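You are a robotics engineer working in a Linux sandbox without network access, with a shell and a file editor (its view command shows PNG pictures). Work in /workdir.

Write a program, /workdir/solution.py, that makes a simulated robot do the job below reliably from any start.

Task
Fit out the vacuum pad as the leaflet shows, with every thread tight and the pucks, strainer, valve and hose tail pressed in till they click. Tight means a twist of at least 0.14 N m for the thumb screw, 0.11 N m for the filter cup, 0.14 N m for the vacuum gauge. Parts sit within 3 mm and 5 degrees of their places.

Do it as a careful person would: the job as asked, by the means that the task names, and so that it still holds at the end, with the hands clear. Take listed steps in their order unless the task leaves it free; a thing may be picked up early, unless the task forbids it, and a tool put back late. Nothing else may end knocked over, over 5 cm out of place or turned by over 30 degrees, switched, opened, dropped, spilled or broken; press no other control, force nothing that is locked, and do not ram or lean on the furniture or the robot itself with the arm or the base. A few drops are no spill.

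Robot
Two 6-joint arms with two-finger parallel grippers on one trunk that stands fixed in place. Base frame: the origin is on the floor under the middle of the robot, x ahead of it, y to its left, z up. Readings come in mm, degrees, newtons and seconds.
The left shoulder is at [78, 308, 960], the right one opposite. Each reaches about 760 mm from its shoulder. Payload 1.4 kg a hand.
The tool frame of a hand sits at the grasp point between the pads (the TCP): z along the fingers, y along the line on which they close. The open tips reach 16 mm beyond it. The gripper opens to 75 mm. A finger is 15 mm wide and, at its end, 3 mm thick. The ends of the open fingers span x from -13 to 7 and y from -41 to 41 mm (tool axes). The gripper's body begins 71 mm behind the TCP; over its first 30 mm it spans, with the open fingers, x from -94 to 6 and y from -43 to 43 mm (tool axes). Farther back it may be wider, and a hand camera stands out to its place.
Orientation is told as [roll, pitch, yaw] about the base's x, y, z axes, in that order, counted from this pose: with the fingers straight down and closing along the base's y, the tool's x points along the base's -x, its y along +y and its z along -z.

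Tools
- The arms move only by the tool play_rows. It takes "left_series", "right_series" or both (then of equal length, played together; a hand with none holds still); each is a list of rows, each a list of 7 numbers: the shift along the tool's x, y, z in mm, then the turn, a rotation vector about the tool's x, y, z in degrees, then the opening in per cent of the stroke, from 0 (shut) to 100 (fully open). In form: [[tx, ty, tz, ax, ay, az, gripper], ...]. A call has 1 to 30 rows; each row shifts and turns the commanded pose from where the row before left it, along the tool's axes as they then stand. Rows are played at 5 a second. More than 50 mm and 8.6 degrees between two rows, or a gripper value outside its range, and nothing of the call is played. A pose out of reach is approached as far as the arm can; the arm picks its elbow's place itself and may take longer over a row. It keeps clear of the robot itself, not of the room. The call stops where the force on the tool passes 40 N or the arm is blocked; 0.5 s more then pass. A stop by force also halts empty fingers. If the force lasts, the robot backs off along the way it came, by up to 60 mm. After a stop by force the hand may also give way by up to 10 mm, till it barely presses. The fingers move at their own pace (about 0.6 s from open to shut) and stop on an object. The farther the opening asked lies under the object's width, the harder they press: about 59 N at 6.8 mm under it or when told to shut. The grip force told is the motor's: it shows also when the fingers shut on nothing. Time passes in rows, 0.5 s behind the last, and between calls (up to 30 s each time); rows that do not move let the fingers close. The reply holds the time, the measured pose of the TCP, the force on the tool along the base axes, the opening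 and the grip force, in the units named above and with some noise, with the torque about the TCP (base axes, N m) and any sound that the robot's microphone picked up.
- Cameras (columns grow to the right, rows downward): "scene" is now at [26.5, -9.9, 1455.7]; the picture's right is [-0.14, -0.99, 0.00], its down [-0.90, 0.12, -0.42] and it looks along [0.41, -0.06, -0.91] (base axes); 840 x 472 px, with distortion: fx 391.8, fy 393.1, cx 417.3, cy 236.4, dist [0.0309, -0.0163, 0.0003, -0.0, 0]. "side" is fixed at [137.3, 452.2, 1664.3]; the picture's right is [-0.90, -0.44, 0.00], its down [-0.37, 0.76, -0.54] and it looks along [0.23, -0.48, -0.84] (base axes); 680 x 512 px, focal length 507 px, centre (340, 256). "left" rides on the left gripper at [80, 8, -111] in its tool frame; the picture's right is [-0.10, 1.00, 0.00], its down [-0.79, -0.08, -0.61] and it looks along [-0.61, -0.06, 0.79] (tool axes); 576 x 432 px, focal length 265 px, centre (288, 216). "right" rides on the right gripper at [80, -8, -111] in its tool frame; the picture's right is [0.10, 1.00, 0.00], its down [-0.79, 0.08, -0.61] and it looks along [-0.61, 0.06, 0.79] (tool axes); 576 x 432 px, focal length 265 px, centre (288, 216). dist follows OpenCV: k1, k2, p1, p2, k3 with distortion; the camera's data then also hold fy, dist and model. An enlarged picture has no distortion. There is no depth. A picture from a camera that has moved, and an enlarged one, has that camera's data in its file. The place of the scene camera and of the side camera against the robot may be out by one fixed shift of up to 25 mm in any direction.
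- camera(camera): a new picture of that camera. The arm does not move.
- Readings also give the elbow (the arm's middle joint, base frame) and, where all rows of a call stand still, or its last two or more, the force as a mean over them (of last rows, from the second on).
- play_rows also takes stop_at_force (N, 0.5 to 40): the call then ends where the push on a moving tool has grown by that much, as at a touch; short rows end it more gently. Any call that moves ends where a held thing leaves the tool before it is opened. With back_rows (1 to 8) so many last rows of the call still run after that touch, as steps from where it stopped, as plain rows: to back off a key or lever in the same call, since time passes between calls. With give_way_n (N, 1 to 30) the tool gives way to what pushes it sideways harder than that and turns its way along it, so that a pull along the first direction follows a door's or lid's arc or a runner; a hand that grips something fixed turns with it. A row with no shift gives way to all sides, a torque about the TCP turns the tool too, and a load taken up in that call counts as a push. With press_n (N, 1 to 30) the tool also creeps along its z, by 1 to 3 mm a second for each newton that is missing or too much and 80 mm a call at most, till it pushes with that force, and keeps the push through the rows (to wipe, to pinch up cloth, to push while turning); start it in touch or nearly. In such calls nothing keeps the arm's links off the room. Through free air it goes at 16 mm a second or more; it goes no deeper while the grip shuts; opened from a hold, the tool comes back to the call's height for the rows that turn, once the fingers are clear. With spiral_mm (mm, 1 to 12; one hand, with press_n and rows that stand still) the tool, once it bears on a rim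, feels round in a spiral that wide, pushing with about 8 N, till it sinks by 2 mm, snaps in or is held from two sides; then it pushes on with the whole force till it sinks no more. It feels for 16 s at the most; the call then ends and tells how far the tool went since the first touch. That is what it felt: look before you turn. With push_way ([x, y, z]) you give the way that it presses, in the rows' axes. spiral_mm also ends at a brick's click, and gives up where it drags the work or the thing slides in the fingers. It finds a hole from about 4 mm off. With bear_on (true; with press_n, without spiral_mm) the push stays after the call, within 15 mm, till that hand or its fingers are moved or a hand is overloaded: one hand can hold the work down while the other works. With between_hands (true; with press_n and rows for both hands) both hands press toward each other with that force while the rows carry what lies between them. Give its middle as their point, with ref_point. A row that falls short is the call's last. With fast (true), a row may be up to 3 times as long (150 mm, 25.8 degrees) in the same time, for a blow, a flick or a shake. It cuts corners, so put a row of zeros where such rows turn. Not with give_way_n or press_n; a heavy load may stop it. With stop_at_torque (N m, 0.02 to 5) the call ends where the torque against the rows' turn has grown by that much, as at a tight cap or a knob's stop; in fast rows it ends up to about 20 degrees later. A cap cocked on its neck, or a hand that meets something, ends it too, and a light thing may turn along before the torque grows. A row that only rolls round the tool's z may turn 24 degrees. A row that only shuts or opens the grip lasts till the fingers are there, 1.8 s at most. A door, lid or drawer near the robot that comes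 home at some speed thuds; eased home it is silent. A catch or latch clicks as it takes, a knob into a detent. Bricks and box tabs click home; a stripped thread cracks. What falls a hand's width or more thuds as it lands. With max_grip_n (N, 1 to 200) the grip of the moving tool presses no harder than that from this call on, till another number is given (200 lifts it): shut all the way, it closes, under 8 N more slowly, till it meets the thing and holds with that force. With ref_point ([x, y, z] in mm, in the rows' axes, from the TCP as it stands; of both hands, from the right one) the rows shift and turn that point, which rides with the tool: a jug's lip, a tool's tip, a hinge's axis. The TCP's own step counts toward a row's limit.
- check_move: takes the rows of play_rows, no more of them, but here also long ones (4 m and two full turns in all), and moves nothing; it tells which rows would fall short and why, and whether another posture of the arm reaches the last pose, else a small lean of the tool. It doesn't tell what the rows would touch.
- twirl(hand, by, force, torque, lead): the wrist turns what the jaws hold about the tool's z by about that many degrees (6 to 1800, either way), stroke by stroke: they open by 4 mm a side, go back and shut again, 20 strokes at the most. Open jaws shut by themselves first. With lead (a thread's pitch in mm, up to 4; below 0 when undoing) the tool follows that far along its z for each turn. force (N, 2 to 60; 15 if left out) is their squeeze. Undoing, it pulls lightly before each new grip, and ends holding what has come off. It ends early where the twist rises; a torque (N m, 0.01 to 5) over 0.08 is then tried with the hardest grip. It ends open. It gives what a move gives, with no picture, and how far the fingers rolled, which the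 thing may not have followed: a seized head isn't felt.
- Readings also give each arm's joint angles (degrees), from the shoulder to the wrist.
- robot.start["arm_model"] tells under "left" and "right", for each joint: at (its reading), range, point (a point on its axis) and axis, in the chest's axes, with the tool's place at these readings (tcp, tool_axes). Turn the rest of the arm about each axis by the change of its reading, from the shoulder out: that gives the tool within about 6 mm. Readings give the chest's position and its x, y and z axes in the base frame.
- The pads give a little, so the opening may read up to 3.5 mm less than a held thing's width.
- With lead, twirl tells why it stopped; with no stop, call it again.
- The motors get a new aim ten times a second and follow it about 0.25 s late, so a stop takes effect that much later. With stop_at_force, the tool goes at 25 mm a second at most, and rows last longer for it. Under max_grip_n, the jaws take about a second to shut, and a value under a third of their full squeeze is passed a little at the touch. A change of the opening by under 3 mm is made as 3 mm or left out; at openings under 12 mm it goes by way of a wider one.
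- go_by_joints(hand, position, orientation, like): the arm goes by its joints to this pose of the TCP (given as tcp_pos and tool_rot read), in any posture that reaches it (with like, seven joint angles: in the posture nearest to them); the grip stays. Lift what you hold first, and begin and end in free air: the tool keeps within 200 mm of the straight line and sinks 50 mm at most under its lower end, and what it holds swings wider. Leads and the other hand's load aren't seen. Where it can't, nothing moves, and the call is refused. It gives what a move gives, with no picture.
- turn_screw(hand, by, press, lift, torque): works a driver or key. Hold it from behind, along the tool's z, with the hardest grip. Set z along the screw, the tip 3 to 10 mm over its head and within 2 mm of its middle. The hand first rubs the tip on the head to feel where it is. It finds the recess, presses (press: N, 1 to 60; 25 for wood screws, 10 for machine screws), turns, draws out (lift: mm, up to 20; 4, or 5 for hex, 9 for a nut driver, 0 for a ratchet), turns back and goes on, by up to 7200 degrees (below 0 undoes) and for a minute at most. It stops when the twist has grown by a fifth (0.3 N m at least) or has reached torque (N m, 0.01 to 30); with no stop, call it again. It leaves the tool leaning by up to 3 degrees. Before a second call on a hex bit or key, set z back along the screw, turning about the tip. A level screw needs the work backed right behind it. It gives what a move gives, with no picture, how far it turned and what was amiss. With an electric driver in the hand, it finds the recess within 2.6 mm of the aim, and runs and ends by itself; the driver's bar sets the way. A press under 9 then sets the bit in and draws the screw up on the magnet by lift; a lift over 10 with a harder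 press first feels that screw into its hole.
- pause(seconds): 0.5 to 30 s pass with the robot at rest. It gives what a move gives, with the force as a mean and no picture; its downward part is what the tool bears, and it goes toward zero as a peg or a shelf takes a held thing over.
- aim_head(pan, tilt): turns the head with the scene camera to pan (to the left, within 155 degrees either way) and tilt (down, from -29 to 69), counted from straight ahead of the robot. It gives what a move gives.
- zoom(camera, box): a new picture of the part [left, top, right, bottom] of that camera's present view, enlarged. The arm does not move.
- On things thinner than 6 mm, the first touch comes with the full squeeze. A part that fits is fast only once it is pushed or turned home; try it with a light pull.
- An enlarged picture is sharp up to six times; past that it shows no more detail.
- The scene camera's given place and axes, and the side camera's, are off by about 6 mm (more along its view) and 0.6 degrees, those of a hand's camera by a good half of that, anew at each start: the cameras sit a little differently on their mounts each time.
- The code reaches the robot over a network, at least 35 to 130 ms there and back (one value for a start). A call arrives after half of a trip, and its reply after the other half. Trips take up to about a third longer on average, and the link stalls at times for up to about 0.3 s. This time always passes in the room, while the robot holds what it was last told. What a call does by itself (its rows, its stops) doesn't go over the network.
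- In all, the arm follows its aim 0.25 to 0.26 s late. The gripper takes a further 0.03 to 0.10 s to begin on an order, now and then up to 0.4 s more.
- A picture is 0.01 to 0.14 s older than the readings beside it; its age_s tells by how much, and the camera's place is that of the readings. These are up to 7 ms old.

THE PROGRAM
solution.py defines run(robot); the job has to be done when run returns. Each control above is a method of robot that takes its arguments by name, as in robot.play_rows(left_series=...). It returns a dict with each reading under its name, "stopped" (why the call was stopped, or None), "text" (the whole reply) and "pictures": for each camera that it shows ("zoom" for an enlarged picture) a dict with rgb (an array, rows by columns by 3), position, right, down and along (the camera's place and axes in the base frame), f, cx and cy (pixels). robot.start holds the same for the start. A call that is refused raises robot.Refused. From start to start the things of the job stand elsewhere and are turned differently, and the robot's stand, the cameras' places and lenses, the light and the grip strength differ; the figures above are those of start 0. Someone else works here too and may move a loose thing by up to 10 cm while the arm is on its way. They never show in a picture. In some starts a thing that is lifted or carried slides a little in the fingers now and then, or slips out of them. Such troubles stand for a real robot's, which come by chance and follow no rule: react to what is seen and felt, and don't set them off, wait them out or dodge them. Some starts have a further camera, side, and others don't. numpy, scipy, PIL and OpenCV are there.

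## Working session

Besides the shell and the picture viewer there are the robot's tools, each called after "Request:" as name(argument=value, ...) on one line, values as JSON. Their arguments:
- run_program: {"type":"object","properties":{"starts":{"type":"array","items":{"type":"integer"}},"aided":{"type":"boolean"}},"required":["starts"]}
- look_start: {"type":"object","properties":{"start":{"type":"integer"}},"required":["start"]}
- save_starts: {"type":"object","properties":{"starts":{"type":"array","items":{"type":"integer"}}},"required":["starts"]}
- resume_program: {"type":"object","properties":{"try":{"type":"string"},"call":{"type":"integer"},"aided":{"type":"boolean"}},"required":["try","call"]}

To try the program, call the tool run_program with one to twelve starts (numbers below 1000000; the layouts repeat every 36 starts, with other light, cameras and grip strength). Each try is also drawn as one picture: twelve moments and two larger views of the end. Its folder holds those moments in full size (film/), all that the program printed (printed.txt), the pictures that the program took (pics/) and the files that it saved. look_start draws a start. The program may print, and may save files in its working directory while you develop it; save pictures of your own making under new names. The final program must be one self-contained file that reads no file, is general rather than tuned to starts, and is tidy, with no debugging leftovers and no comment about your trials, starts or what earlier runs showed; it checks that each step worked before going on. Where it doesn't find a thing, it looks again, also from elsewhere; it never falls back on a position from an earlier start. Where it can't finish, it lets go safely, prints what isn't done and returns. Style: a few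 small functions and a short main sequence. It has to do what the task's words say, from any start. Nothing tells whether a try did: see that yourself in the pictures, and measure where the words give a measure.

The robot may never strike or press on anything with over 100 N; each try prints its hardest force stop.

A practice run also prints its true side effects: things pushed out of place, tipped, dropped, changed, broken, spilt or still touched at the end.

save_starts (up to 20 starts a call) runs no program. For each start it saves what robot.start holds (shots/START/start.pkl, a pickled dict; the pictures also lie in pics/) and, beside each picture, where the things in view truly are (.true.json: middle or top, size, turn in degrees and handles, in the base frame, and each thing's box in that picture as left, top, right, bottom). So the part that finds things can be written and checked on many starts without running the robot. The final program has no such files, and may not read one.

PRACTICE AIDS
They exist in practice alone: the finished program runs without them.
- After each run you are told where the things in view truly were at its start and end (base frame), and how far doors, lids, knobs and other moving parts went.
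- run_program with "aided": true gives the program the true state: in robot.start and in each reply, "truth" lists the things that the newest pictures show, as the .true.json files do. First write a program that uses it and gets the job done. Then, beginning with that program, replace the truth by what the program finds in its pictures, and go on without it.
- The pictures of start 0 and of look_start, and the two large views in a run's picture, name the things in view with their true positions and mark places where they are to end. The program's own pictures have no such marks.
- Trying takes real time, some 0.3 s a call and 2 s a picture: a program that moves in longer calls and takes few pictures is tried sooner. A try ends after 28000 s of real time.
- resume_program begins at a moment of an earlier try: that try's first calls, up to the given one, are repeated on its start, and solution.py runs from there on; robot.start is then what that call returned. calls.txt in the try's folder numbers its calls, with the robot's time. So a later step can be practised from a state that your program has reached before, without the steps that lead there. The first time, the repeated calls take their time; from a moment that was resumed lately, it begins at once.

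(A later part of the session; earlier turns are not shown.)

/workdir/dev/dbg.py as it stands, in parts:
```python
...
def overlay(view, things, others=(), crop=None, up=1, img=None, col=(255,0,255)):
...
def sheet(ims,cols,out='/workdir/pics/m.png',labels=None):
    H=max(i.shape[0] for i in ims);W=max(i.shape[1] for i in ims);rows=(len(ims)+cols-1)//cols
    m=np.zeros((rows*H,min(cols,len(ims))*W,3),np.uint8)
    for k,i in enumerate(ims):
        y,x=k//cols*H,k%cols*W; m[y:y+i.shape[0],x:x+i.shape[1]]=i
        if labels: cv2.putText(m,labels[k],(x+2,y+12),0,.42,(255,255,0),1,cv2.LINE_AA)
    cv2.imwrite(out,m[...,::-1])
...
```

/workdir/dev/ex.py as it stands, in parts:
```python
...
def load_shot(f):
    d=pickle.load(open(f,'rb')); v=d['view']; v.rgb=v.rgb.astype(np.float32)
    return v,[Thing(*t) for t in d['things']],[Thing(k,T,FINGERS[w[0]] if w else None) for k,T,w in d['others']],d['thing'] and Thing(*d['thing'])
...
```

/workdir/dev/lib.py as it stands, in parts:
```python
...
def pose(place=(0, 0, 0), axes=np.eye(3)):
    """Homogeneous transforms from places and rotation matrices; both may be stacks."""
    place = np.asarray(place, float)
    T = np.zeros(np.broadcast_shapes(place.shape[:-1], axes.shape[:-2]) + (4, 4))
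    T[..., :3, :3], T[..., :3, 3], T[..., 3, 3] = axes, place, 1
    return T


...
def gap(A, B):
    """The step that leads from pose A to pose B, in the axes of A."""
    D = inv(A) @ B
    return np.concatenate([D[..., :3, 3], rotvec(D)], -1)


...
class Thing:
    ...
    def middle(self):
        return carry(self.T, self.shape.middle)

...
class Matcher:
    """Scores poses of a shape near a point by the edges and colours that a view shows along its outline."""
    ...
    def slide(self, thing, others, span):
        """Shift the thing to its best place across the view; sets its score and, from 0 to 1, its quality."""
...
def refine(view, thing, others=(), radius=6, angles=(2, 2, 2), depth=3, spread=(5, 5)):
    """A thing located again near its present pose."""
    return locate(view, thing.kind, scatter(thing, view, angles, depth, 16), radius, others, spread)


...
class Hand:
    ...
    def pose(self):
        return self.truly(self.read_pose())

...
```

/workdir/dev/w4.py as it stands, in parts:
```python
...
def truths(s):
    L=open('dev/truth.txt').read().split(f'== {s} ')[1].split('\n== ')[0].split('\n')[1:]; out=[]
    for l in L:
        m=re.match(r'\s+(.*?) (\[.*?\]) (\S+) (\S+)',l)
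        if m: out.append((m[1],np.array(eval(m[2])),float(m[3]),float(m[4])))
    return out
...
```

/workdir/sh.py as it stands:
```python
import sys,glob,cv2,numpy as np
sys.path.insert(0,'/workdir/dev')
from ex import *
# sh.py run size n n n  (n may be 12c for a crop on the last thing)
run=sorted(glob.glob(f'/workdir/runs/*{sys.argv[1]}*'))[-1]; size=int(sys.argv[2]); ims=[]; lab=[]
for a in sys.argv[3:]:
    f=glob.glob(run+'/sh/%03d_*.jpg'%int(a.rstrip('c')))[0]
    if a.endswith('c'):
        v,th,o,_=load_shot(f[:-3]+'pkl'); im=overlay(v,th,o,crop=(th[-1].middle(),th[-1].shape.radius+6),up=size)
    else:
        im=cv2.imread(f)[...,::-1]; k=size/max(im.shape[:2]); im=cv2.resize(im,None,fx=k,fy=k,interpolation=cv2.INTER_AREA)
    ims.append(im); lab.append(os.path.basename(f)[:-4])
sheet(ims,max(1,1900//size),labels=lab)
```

View /workdir/pics/m.png

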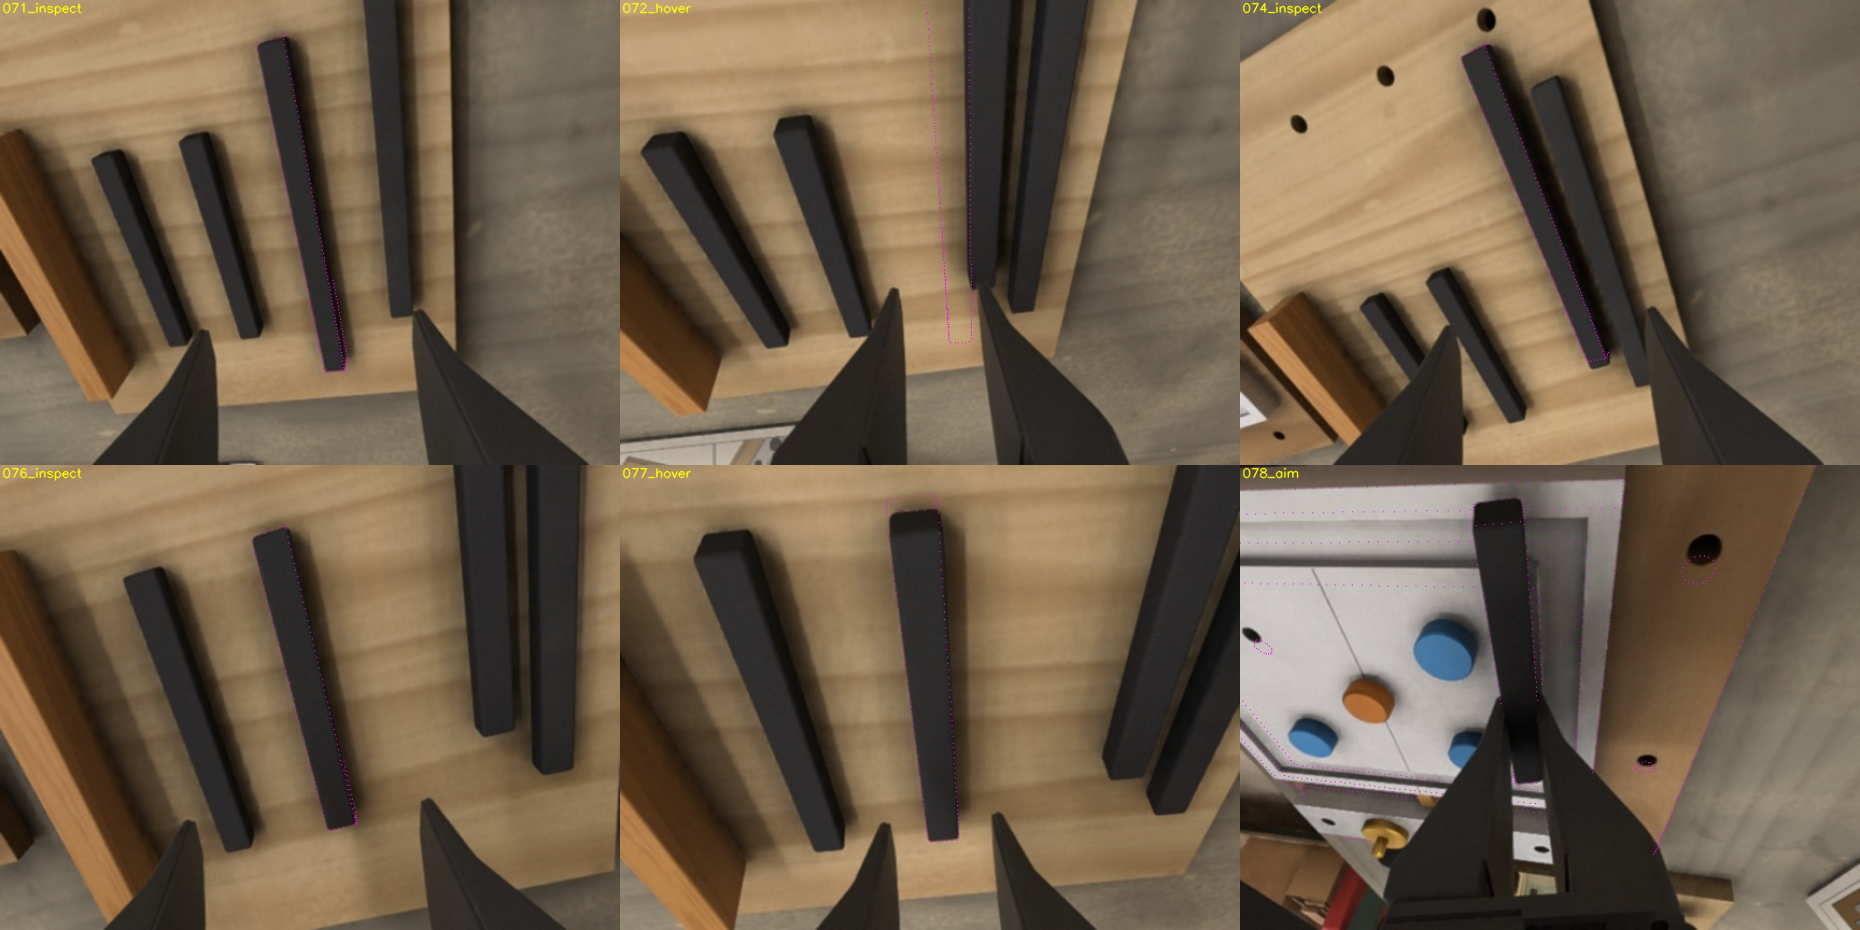

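```bash
cd /workdir; grep -n " work " runs/034_start8/log.txt | cut -c1-90 | awk '{printf "%s | ", $0; if (NR%2==0) print ""}' | head -50; cat > dev/y1.py <<'E'
from ex import *
v,th,o,_=load_shot('/workdir/runs/034_start8/sh/078_aim.pkl')
pad=th[0]; print([t.kind for t in o])
m=Matcher(v,pad.shape,pad.middle(),9)
print(m.view.size, m.span)
for dy in range(-10,11,2):
    row=[]
    for dx in (-4,-2,0,2,4):
        t=Thing('pad',pad.T@pose([dx,dy,0])); m.slide(t,o,0); row.append(t.score)
    print(dy,np.array(row))
s=refine(v,pad,o,9,(0,0,.8),0,(3,3,1.5,.3,.3,.7)); print(s.quality,gap(pad.T,s.T))
sheet([overlay(v,[pad],o,up=900),overlay(m.view,[pad],o,up=900)],2)
E
cd dev; OMP_NUM_THREADS=1 python3 y1.py
```

```text
22: work pad 0.69 [-0.1  1.4 -0.6  0.1 -0.   0.1] | 34: work pad 0.57 [-0.4  0.1 -0.3 -0.2 -0.1  0. ] | 
39: work pad 0.59 [ 0.6 -0.3  0.6  0.2  0.  -0.1] | 61: work pad 0.7 [ 0.3  0.3 -0.5 -0.1  0.   0.1] | 
66: work pad 0.71 [ 1.  -0.4  0.8  0.1 -0.  -0.3] | 69: work pad 0.67 [-1.4  1.2  0.1  0.3 -0.   0.3] | 
96: work pad 0.67 [ 0.   0.2 -0.8 -0.2  0.2  0.1] | 106: work pad 0.65 [ 1.3 -0.2  1.8  0.1 -0.1 -0.1] | 
114: work pad 0.65 [ 0.2 -1.1 -1.  -0.  -0.  -0.2] | 117: work pad 0.64 [-0.9  1.4  0.2  0.1 -0.1  0.2] | 
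138: work pad 0.76 [ 0.8  0.5 -0.4 -0.2  0.1  0.2] | 147: work pad 0.75 [-0.1  0.1  1.1 -0.  -0.   0. ] | 
157: work pad 0.76 [ 0.5 -0.3  0.1 -0.1 -0.  -0. ] | 167: work pad 0.77 [-0.8  0.2 -0.1 -0.   0.1 -0. ] | 
171: work pad 0.75 [-0.3 -0.9  0.1  0.1 -0.1 -0.1] | 174: work pad 0.65 [ 0.8  1.5 -0.4 -0.   0.1  0.1] | 
179: work pad 0.63 [-0.5 -0.7  0.6  0.  -0.1 -0.2] | 201: work pad 0.63 [ 0.8  0.6 -0.8  0.2  0.1  0.3] | 
205: work pad 0.6 [-2.3 -1.1  1.1  0.1  0.1 -0.3] | 208: work pad 0.61 [ 2.3  0.9 -0.2 -0.1 -0.2  0.2] | 
211: work pad 0.69 [-1.2 -0.9 -1.5  0.1 -0.  -0.3] | 216: work pad 0.62 [ 0.2 -0.2  1.3 -0.1  0.   0.1] | 
241: work pad 0.64 [ 0.4  1.8 -1.  -0.1  0.1  0.1] | 250: work pad 0.63 [-0.4 -0.2  0.9  0.  -0.   0. ] | 
260: work pad 0.63 [ 0.5 -0.1  0.4 -0.1  0.  -0. ] | 268: work pad 0.64 [-0.6 -0.3 -0.3 -0.1  0.  -0. ] | 
271: work pad 0.68 [ 1.3  0.5  0.1  0.1 -0.1  0.2] | 286: work pad 0.64 [-1.1  0.1  0.4  0.1 -0.1  0.2] | 
295: work pad 0.66 [ 1.5 -1.1 -1.4  0.   0.1 -0.4] | 305: work pad 0.61 [-0.  -0.7  1.4  0.  -0.1  0.1] | 
315: work pad 0.61 [-0.   0.4  0.7  0.  -0.   0.1] | 325: work pad 0.61 [-1.1  1.3 -0.1  0.  -0.   0.2] | 
341: work pad 0.64 [-0.4 -0.3  0.3  0.  -0.   0.1] | 347: work pad 0.59 [ 1.1 -1.   0.7  0.  -0.1 -0.2] | 
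350: work pad 0.76 [ 0.3  0.7 -0.3  0.2  0.2 -0.2] | 355: work pad 0.66 [ 0.  -0.7  0.  -0.  -0.   0.1] | 
368: work pad 0.67 [-1.3  2.4 -0.5 -0.3  0.1  0.3] | 377: work pad 0.68 [ 0.2 -0.3  0.7  0.1 -0.  -0.1] | 
381: work pad 0.64 [ 1.1 -1.   0.2 -0.  -0.  -0.2] | 384: work pad 0.71 [-0.2 -0.6 -0.8 -0.   0.  -0. ] | 
390: work pad 0.65 [-0.2  0.7  0.6  0.  -0.1  0.1] | 415: work pad 0.53 [  3.2 -10.6   0.7   0.3   0.3  -0.2] | 
426: work pad 0.61 [-1.2  0.6 -0.7 -0.1  0.1 -0.1] | 429: work pad 0.6 [ 2.4 -0.6  0.4 -0.2 -0.   0.2] | 
445: work pad 0.55 [-1.3  0.2 -1.2 -0.  -0.2  0.1] | 452: work pad 0.53 [ 0.9 -0.2  0.9 -0.1 -0.1  0. ] | 
455: work pad 0.57 [ 0.1 -0.3 -0.   0.  -0.1 -0.2] | 470: work pad 0.56 [-1.  -0.3  0.2  0.   0.   0.1] | 
477: work pad 0.6 [ 1.7 -0.5  0.4  0.1 -0.  -0.2] | 480: work pad 0.61 [-0.9  1.8  0.7  0.1  0.   0.3] | 
512: work pad 0.55 [ 1.1 -0.2  0.6 -0.1  0.   0.1] | 516: work pad 0.54 [ 0.1 -2.3  1.   0.1 -0.4 -0. ] | 
519: work pad 0.67 [-1.3  1.8 -0.8 -0.1  0.4 -0.2] | 550: work manifold 0.59 [-0.6  0.7 -0.7 -0.1  0.1  0.1] | 
554: work manifold 0.7 [ 1.5 -1.1  0.8  0.  -0.  -0.2] | 557: work manifold 0.71 [-0.5  0.8  0.1 -0.1  0.   0.4] | 
563: work manifold 0.67 [ 0.5 -0.9 -0.4 -0.1  0.1 -0.3] | 576: work manifold 0.69 [-0.6  1.1 -0.4 -0.1  0.   0.2] | 
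586: work manifold 0.66 [ 0.  -0.8 -0.1 -0.   0.1 -0.3] | 596: work manifold 0.65 [ 0.3 -0.1  0.4 -0.   0.  -0.1] | 
606: work manifold 0.66 [-0.5 -1.1 -0.3 -0.   0.  -0. ] | 616: work manifold 0.67 [-0.2  0.3  0.  -0.   0.1 -0. ] | 
665: work manifold 0.64 [-0.   0.  -0.9 -0.  -0.   0.3] | 672: work manifold 0.65 [ 1.  -1.1  0.6 -0.1 -0.  -0.3] | 
675: work manifold 0.63 [-0.4 -0.3 -0.1  0.1  0.  -0.2] | 681: work manifold 0.53 [-0.1  1.2 -0.9  0.1 -0.1  0.3] | 
704: work manifold 0.63 [ 0.3 -0.1  0.1 -0.1 -0.1  0. ] | 712: work manifold 0.62 [ 0.9 -0.3  0.6  0.  -0.1 -0.1] | 
715: work manifold 0.68 [-0.9  1.5  0.2 -0.1 -0.   0.3] | 722: work manifold 0.68 [ 0.6 -1.3 -0.2 -0.1 -0.  -0.3] | 
['finger', 'finger', 'manifold', 'screw', 'puck', 'puck', 'puck', 'strainer', 'short strip']
[429 429] 7
-10 [-319.2 -256.4   -1.6 -350.8 -423.2]
-8 [-310.  -242.5    8.2 -336.3 -406.8]
-6 [-186.3 -121.6  139.3 -221.9 -287. ]
-4 [-121.5  -54.4  201.7 -160.9 -225.9]
-2 [-135.1  -69.3  186.6 -172.3 -241.7]
0 [ -71.9   -4.1  265.6 -114.2 -173.9]
2 [-165.   -99.6  168.8 -206.6 -280.6]
4 [-101.7  -22.2  253.3 -127.2 -204.5]
6 [118.5 203.1 525.5 124.3  36.1]
8 [-194.2 -120.2  168.4 -201.1 -280.5]
10 [-196.2 -133.   154.4 -207.7 -276.5]
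0.5207117324134106 [-0.   0.2  0.8  0.   0.3 -0. ]
```

View /workdir/pics/m.png

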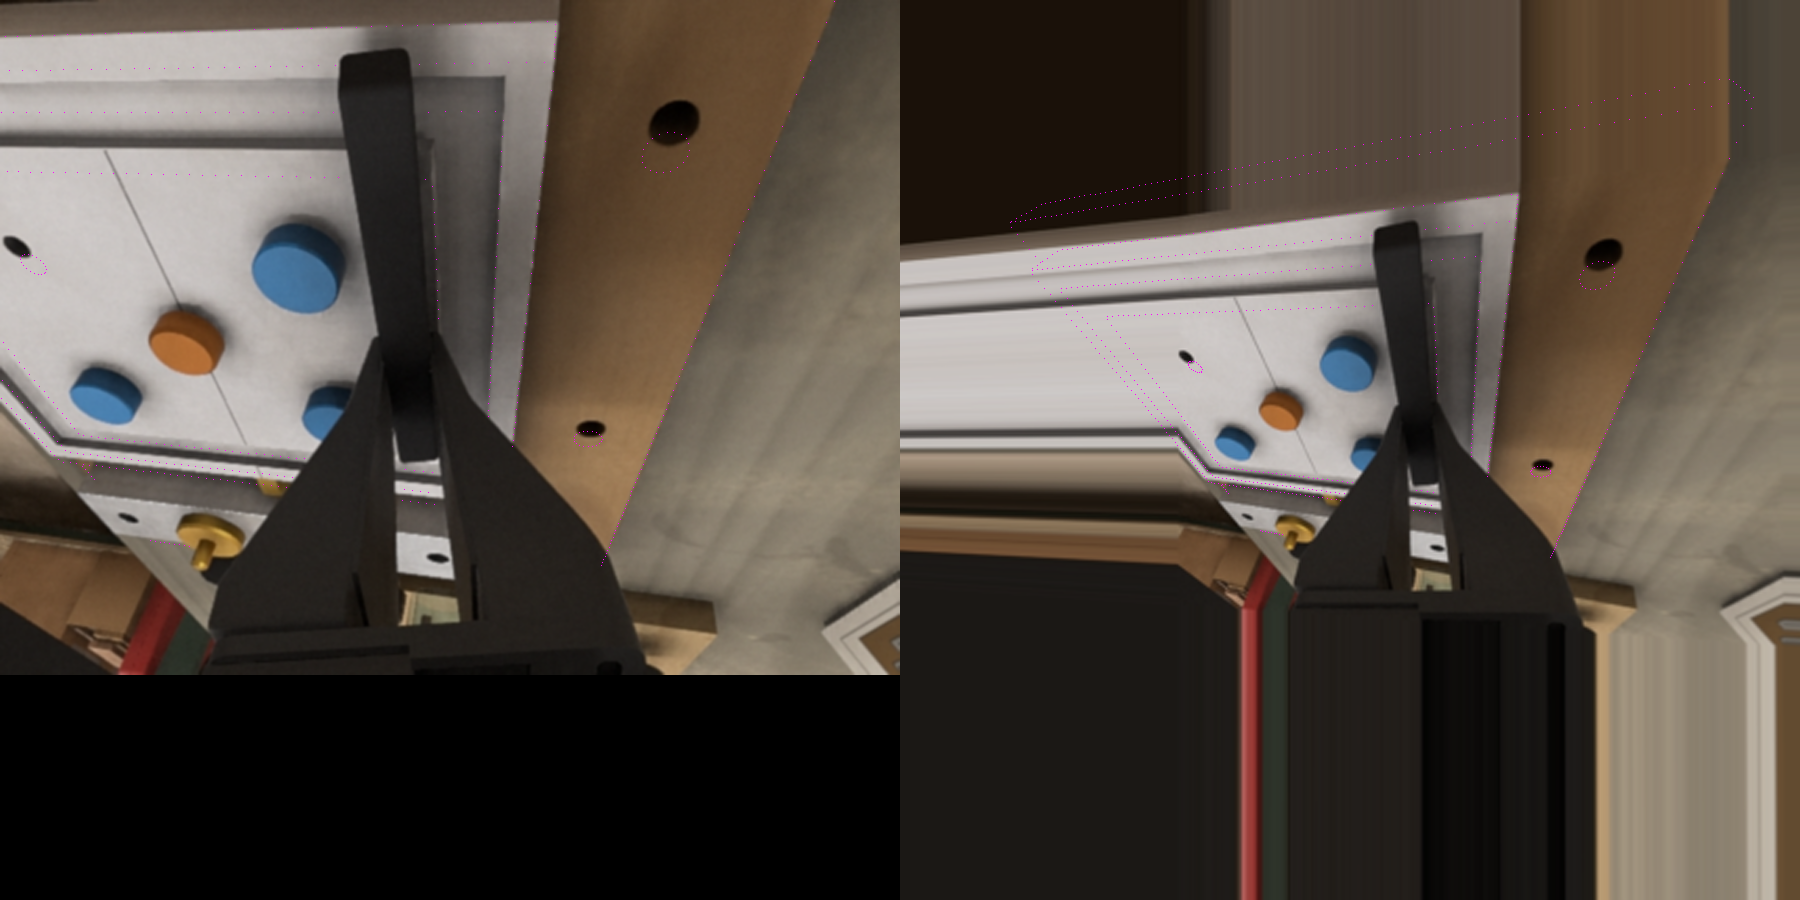

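```bash
cd /workdir; cat dev/x2.py dev/w4.py; cd dev; OMP_NUM_THREADS=1 python3 x2.py | cut -c1-330
```

```text
import sys; sys.path.insert(0,'dev')
from w4 import *
for s in range(24):
    tr=truths(s); p=[t for t in tr if t[0]=='vacuum pad'][0]
    print(s,'pad',p[1][:2].astype(int),int(p[2]),'|',' '.join('%s:%d'%(n.split()[-1][:4] if 'strip' not in n else n[0]+'str',t) for n,q,a,t in tr if t>3))
print([t[0] for t in truths(0)])
from ex import *
import re
def truths(s):
    L=open('dev/truth.txt').read().split(f'== {s} ')[1].split('\n== ')[0].split('\n')[1:]; out=[]
    for l in L:
        m=re.match(r'\s+(.*?) (\[.*?\]) (\S+) (\S+)',l)
        if m: out.append((m[1],np.array(eval(m[2])),float(m[3]),float(m[4])))
    return out
def placed(b,s):
    tr=truths(s); f=lambda n:[t for t in tr if t[0]==n][0]; p=f('vacuum pad'); d=b.boards[0].T[:3,3]-b.boards[1].T[:3,3]; R=turn(Z,np.degrees(np.arctan2(-d[0],d[1])))
    return [(n,b.pad.middle()+carry(R,q-p[1]),a,t) for n,q,a,t in tr]
if __name__=='__main__':
  ims=[]
  for s,name in ((0,'filter cup'),(9,'filter cup'),(2,'filter cup'),(0,'filter cartridge'),(10,'filter cartridge'),(14,'filter cartridge')):
    b=undump(f'dev/ck/b{s}.pkl'); p=[q for n,q,_,_ in placed(b,s) if n==name][0]; v,_=patch(b.view,p,42,.28); t=tones(v)
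    g=lambda x,lo,hi: cv2.applyColorMap(np.clip((x-lo)/(hi-lo)*255,0,255).astype(np.uint8),cv2.COLORMAP_TURBO)[...,::-1]
    ims.append(np.vstack([np.clip(v.rgb,0,255).astype(np.uint8),g(t[...,1],-.2,.6),g(t[...,2],-.05,.25)]))
  sheet(ims,6)Traceback (most recent call last):
  File "/workdir/dev/x2.py", line 4, in <module>
    tr=truths(s); p=[t for t in tr if t[0]=='vacuum pad'][0]
  File "/workdir/dev/w4.py", line 4, in truths
    L=open('dev/truth.txt').read().split(f'== {s} ')[1].split('\n== ')[0].split('\n')[1:]; out=[]
      ~~~~^^^^^^^^^^^^^^^^^
FileNotFoundError: [Errno 2] No such file or directory: 'dev/truth.txt'
```

```bash
cd /workdir; OMP_NUM_THREADS=1 python3 dev/x2.py | cut -c1-330; python3 - <<'E'
import sys; sys.path.insert(0,'dev')
from w4 import *
for s in range(24):
    tr=truths(s); print(s,' '.join('%s(%d,%d,%d|%d,%d)'%(n.split()[0][0]+n.split()[-1][0],*q,a,t) for n,q,a,t in tr if ('strip' in n and (q[2]!=764 or t>2)) or ('fence' in n and (q[2]!=770 or t>2)) or ('manif' in n and (q[2]!=778 or t>2))))
E
```

```text
0 pad [489 -85] -89 | stra:180 scre:78
1 pad [530 110] -90 | puck:180 puck:180 scre:78
2 pad [471 -39] -87 | lstr:34 puck:4 scre:78
3 pad [530 -40] -90 | cart:90 puck:180 scre:78
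4 pad [430 -90] -90 | bloc:10 sstr:18 puck:51 scre:78
5 pad [430  10] -90 | scre:78
6 pad [521 -84] -89 | cart:90 sstr:90 scre:78
7 pad [461 -81] -92 | puck:180 scre:78 scre:78
8 pad [430 -90] -90 | puck:180 puck:90
9 pad [380 -40] -90 | cup:90 bloc:12 puck:51 puck:4 scre:77
10 pad [553 -81] 176 | stra:180 bloc:16 puck:180 puck:90 scre:78
11 pad [485  -3] -90 | puck:180 puck:51 scre:78
12 pad [430 -40] -90 | scre:78
13 pad [406 -88] -85 | lstr:90 bloc:12 scre:78
14 pad [480 -40] -90 | lstr:180 scre:78
15 pad [480 -40] -90 | cart:90 puck:180 scre:77
16 pad [517  14] -91 | stra:64 puck:51
17 pad [430 -40] -90 | stra:64 scre:78
18 pad [457 -97] -93 | bloc:13 scre:78
19 pad [480 -40] -90 | puck:51 scre:78
20 pad [423 -31] -88 | lstr:90 puck:180 scre:78 scre:77
21 pad [430 -90] -90 | puck:180 puck:51 scre:78
22 pad [422 -48] -92 | sstr:16 puck:51 puck:4 scre:78
23 pad [427 -40] -88 | bloc:18 puck:90 puck:51 scre:78
['bronze strainer', 'filter cartridge', 'filter cup', 'long seal strip', 'long seal strip', 'manifold block', 'short seal strip', 'short seal strip', 'support puck', 'support puck', 'support puck', 'support puck', 'thumb screw', 'thumb screw', 'vacuum pad', 'wooden fence']
0 
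1 ss(428,266,746|92,0)
2 ls(501,367,757|104,34) wf(296,325,764|83,0)
3 
4 mb(481,-510,774|3,10) ss(276,302,760|-130,18)
5 
6 ss(383,326,746|-60,90)
7 ls(278,178,746|-178,0)
8 
9 mb(411,-441,778|19,12)
10 ls(540,318,746|88,0) mb(581,-496,776|57,16)
11 
12 
13 ls(507,323,746|162,90) mb(420,-492,778|-22,12)
14 ls(514,388,746|87,180)
15 
16 
17 
18 mb(552,-493,777|-144,13)
19 
20 ls(489,385,746|54,90)
21 
22 ss(460,373,761|20,16)
23 mb(442,-452,774|-90,18)
```

```bash
cd /workdir; python3 sh.py 034_start8 460 14 20 21 22; cp pics/m.png pics/m1.png; ls runs/034_start12/sh | head -12; python3 sh.py 034_start12 460 8c 10c 11c 12c; python3 -c "
import cv2,numpy as np
a=cv2.imread('pics/m1.png');b=cv2.imread('pics/m.png');w=max(a.shape[1],b.shape[1])
cv2.imwrite('pics/m.png',np.vstack([np.pad(x,((0,0),(0,w-x.shape[1]),(0,0))) for x in (a,b)]))"
```

```text
001_survey.jpg
002_survey.jpg
003_inspect.jpg
003_inspect.pkl
004_hover.jpg
004_hover.pkl
005_aim.jpg
005_aim.pkl
006_measure.jpg
006_measure.pkl
007_inspect.jpg
007_inspect.pklTraceback (most recent call last):
  File "/workdir/sh.py", line 9, in <module>
    v,th,o,_=load_shot(f[:-3]+'pkl'); im=overlay(v,th,o,crop=(th[-1].middle(),th[-1].shape.radius+6),up=size)
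             ~~~~~~~~~^^^^^^^^^^^^^^
  File "/workdir/dev/ex.py", line 15, in load_shot
    d=pickle.load(open(f,'rb')); v=d['view']; v.rgb=v.rgb.astype(np.float32)
                  ~~~~^^^^^^^^
FileNotFoundError: [Errno 2] No such file or directory: '/workdir/runs/034_start12/sh/008_survey.pkl'
```

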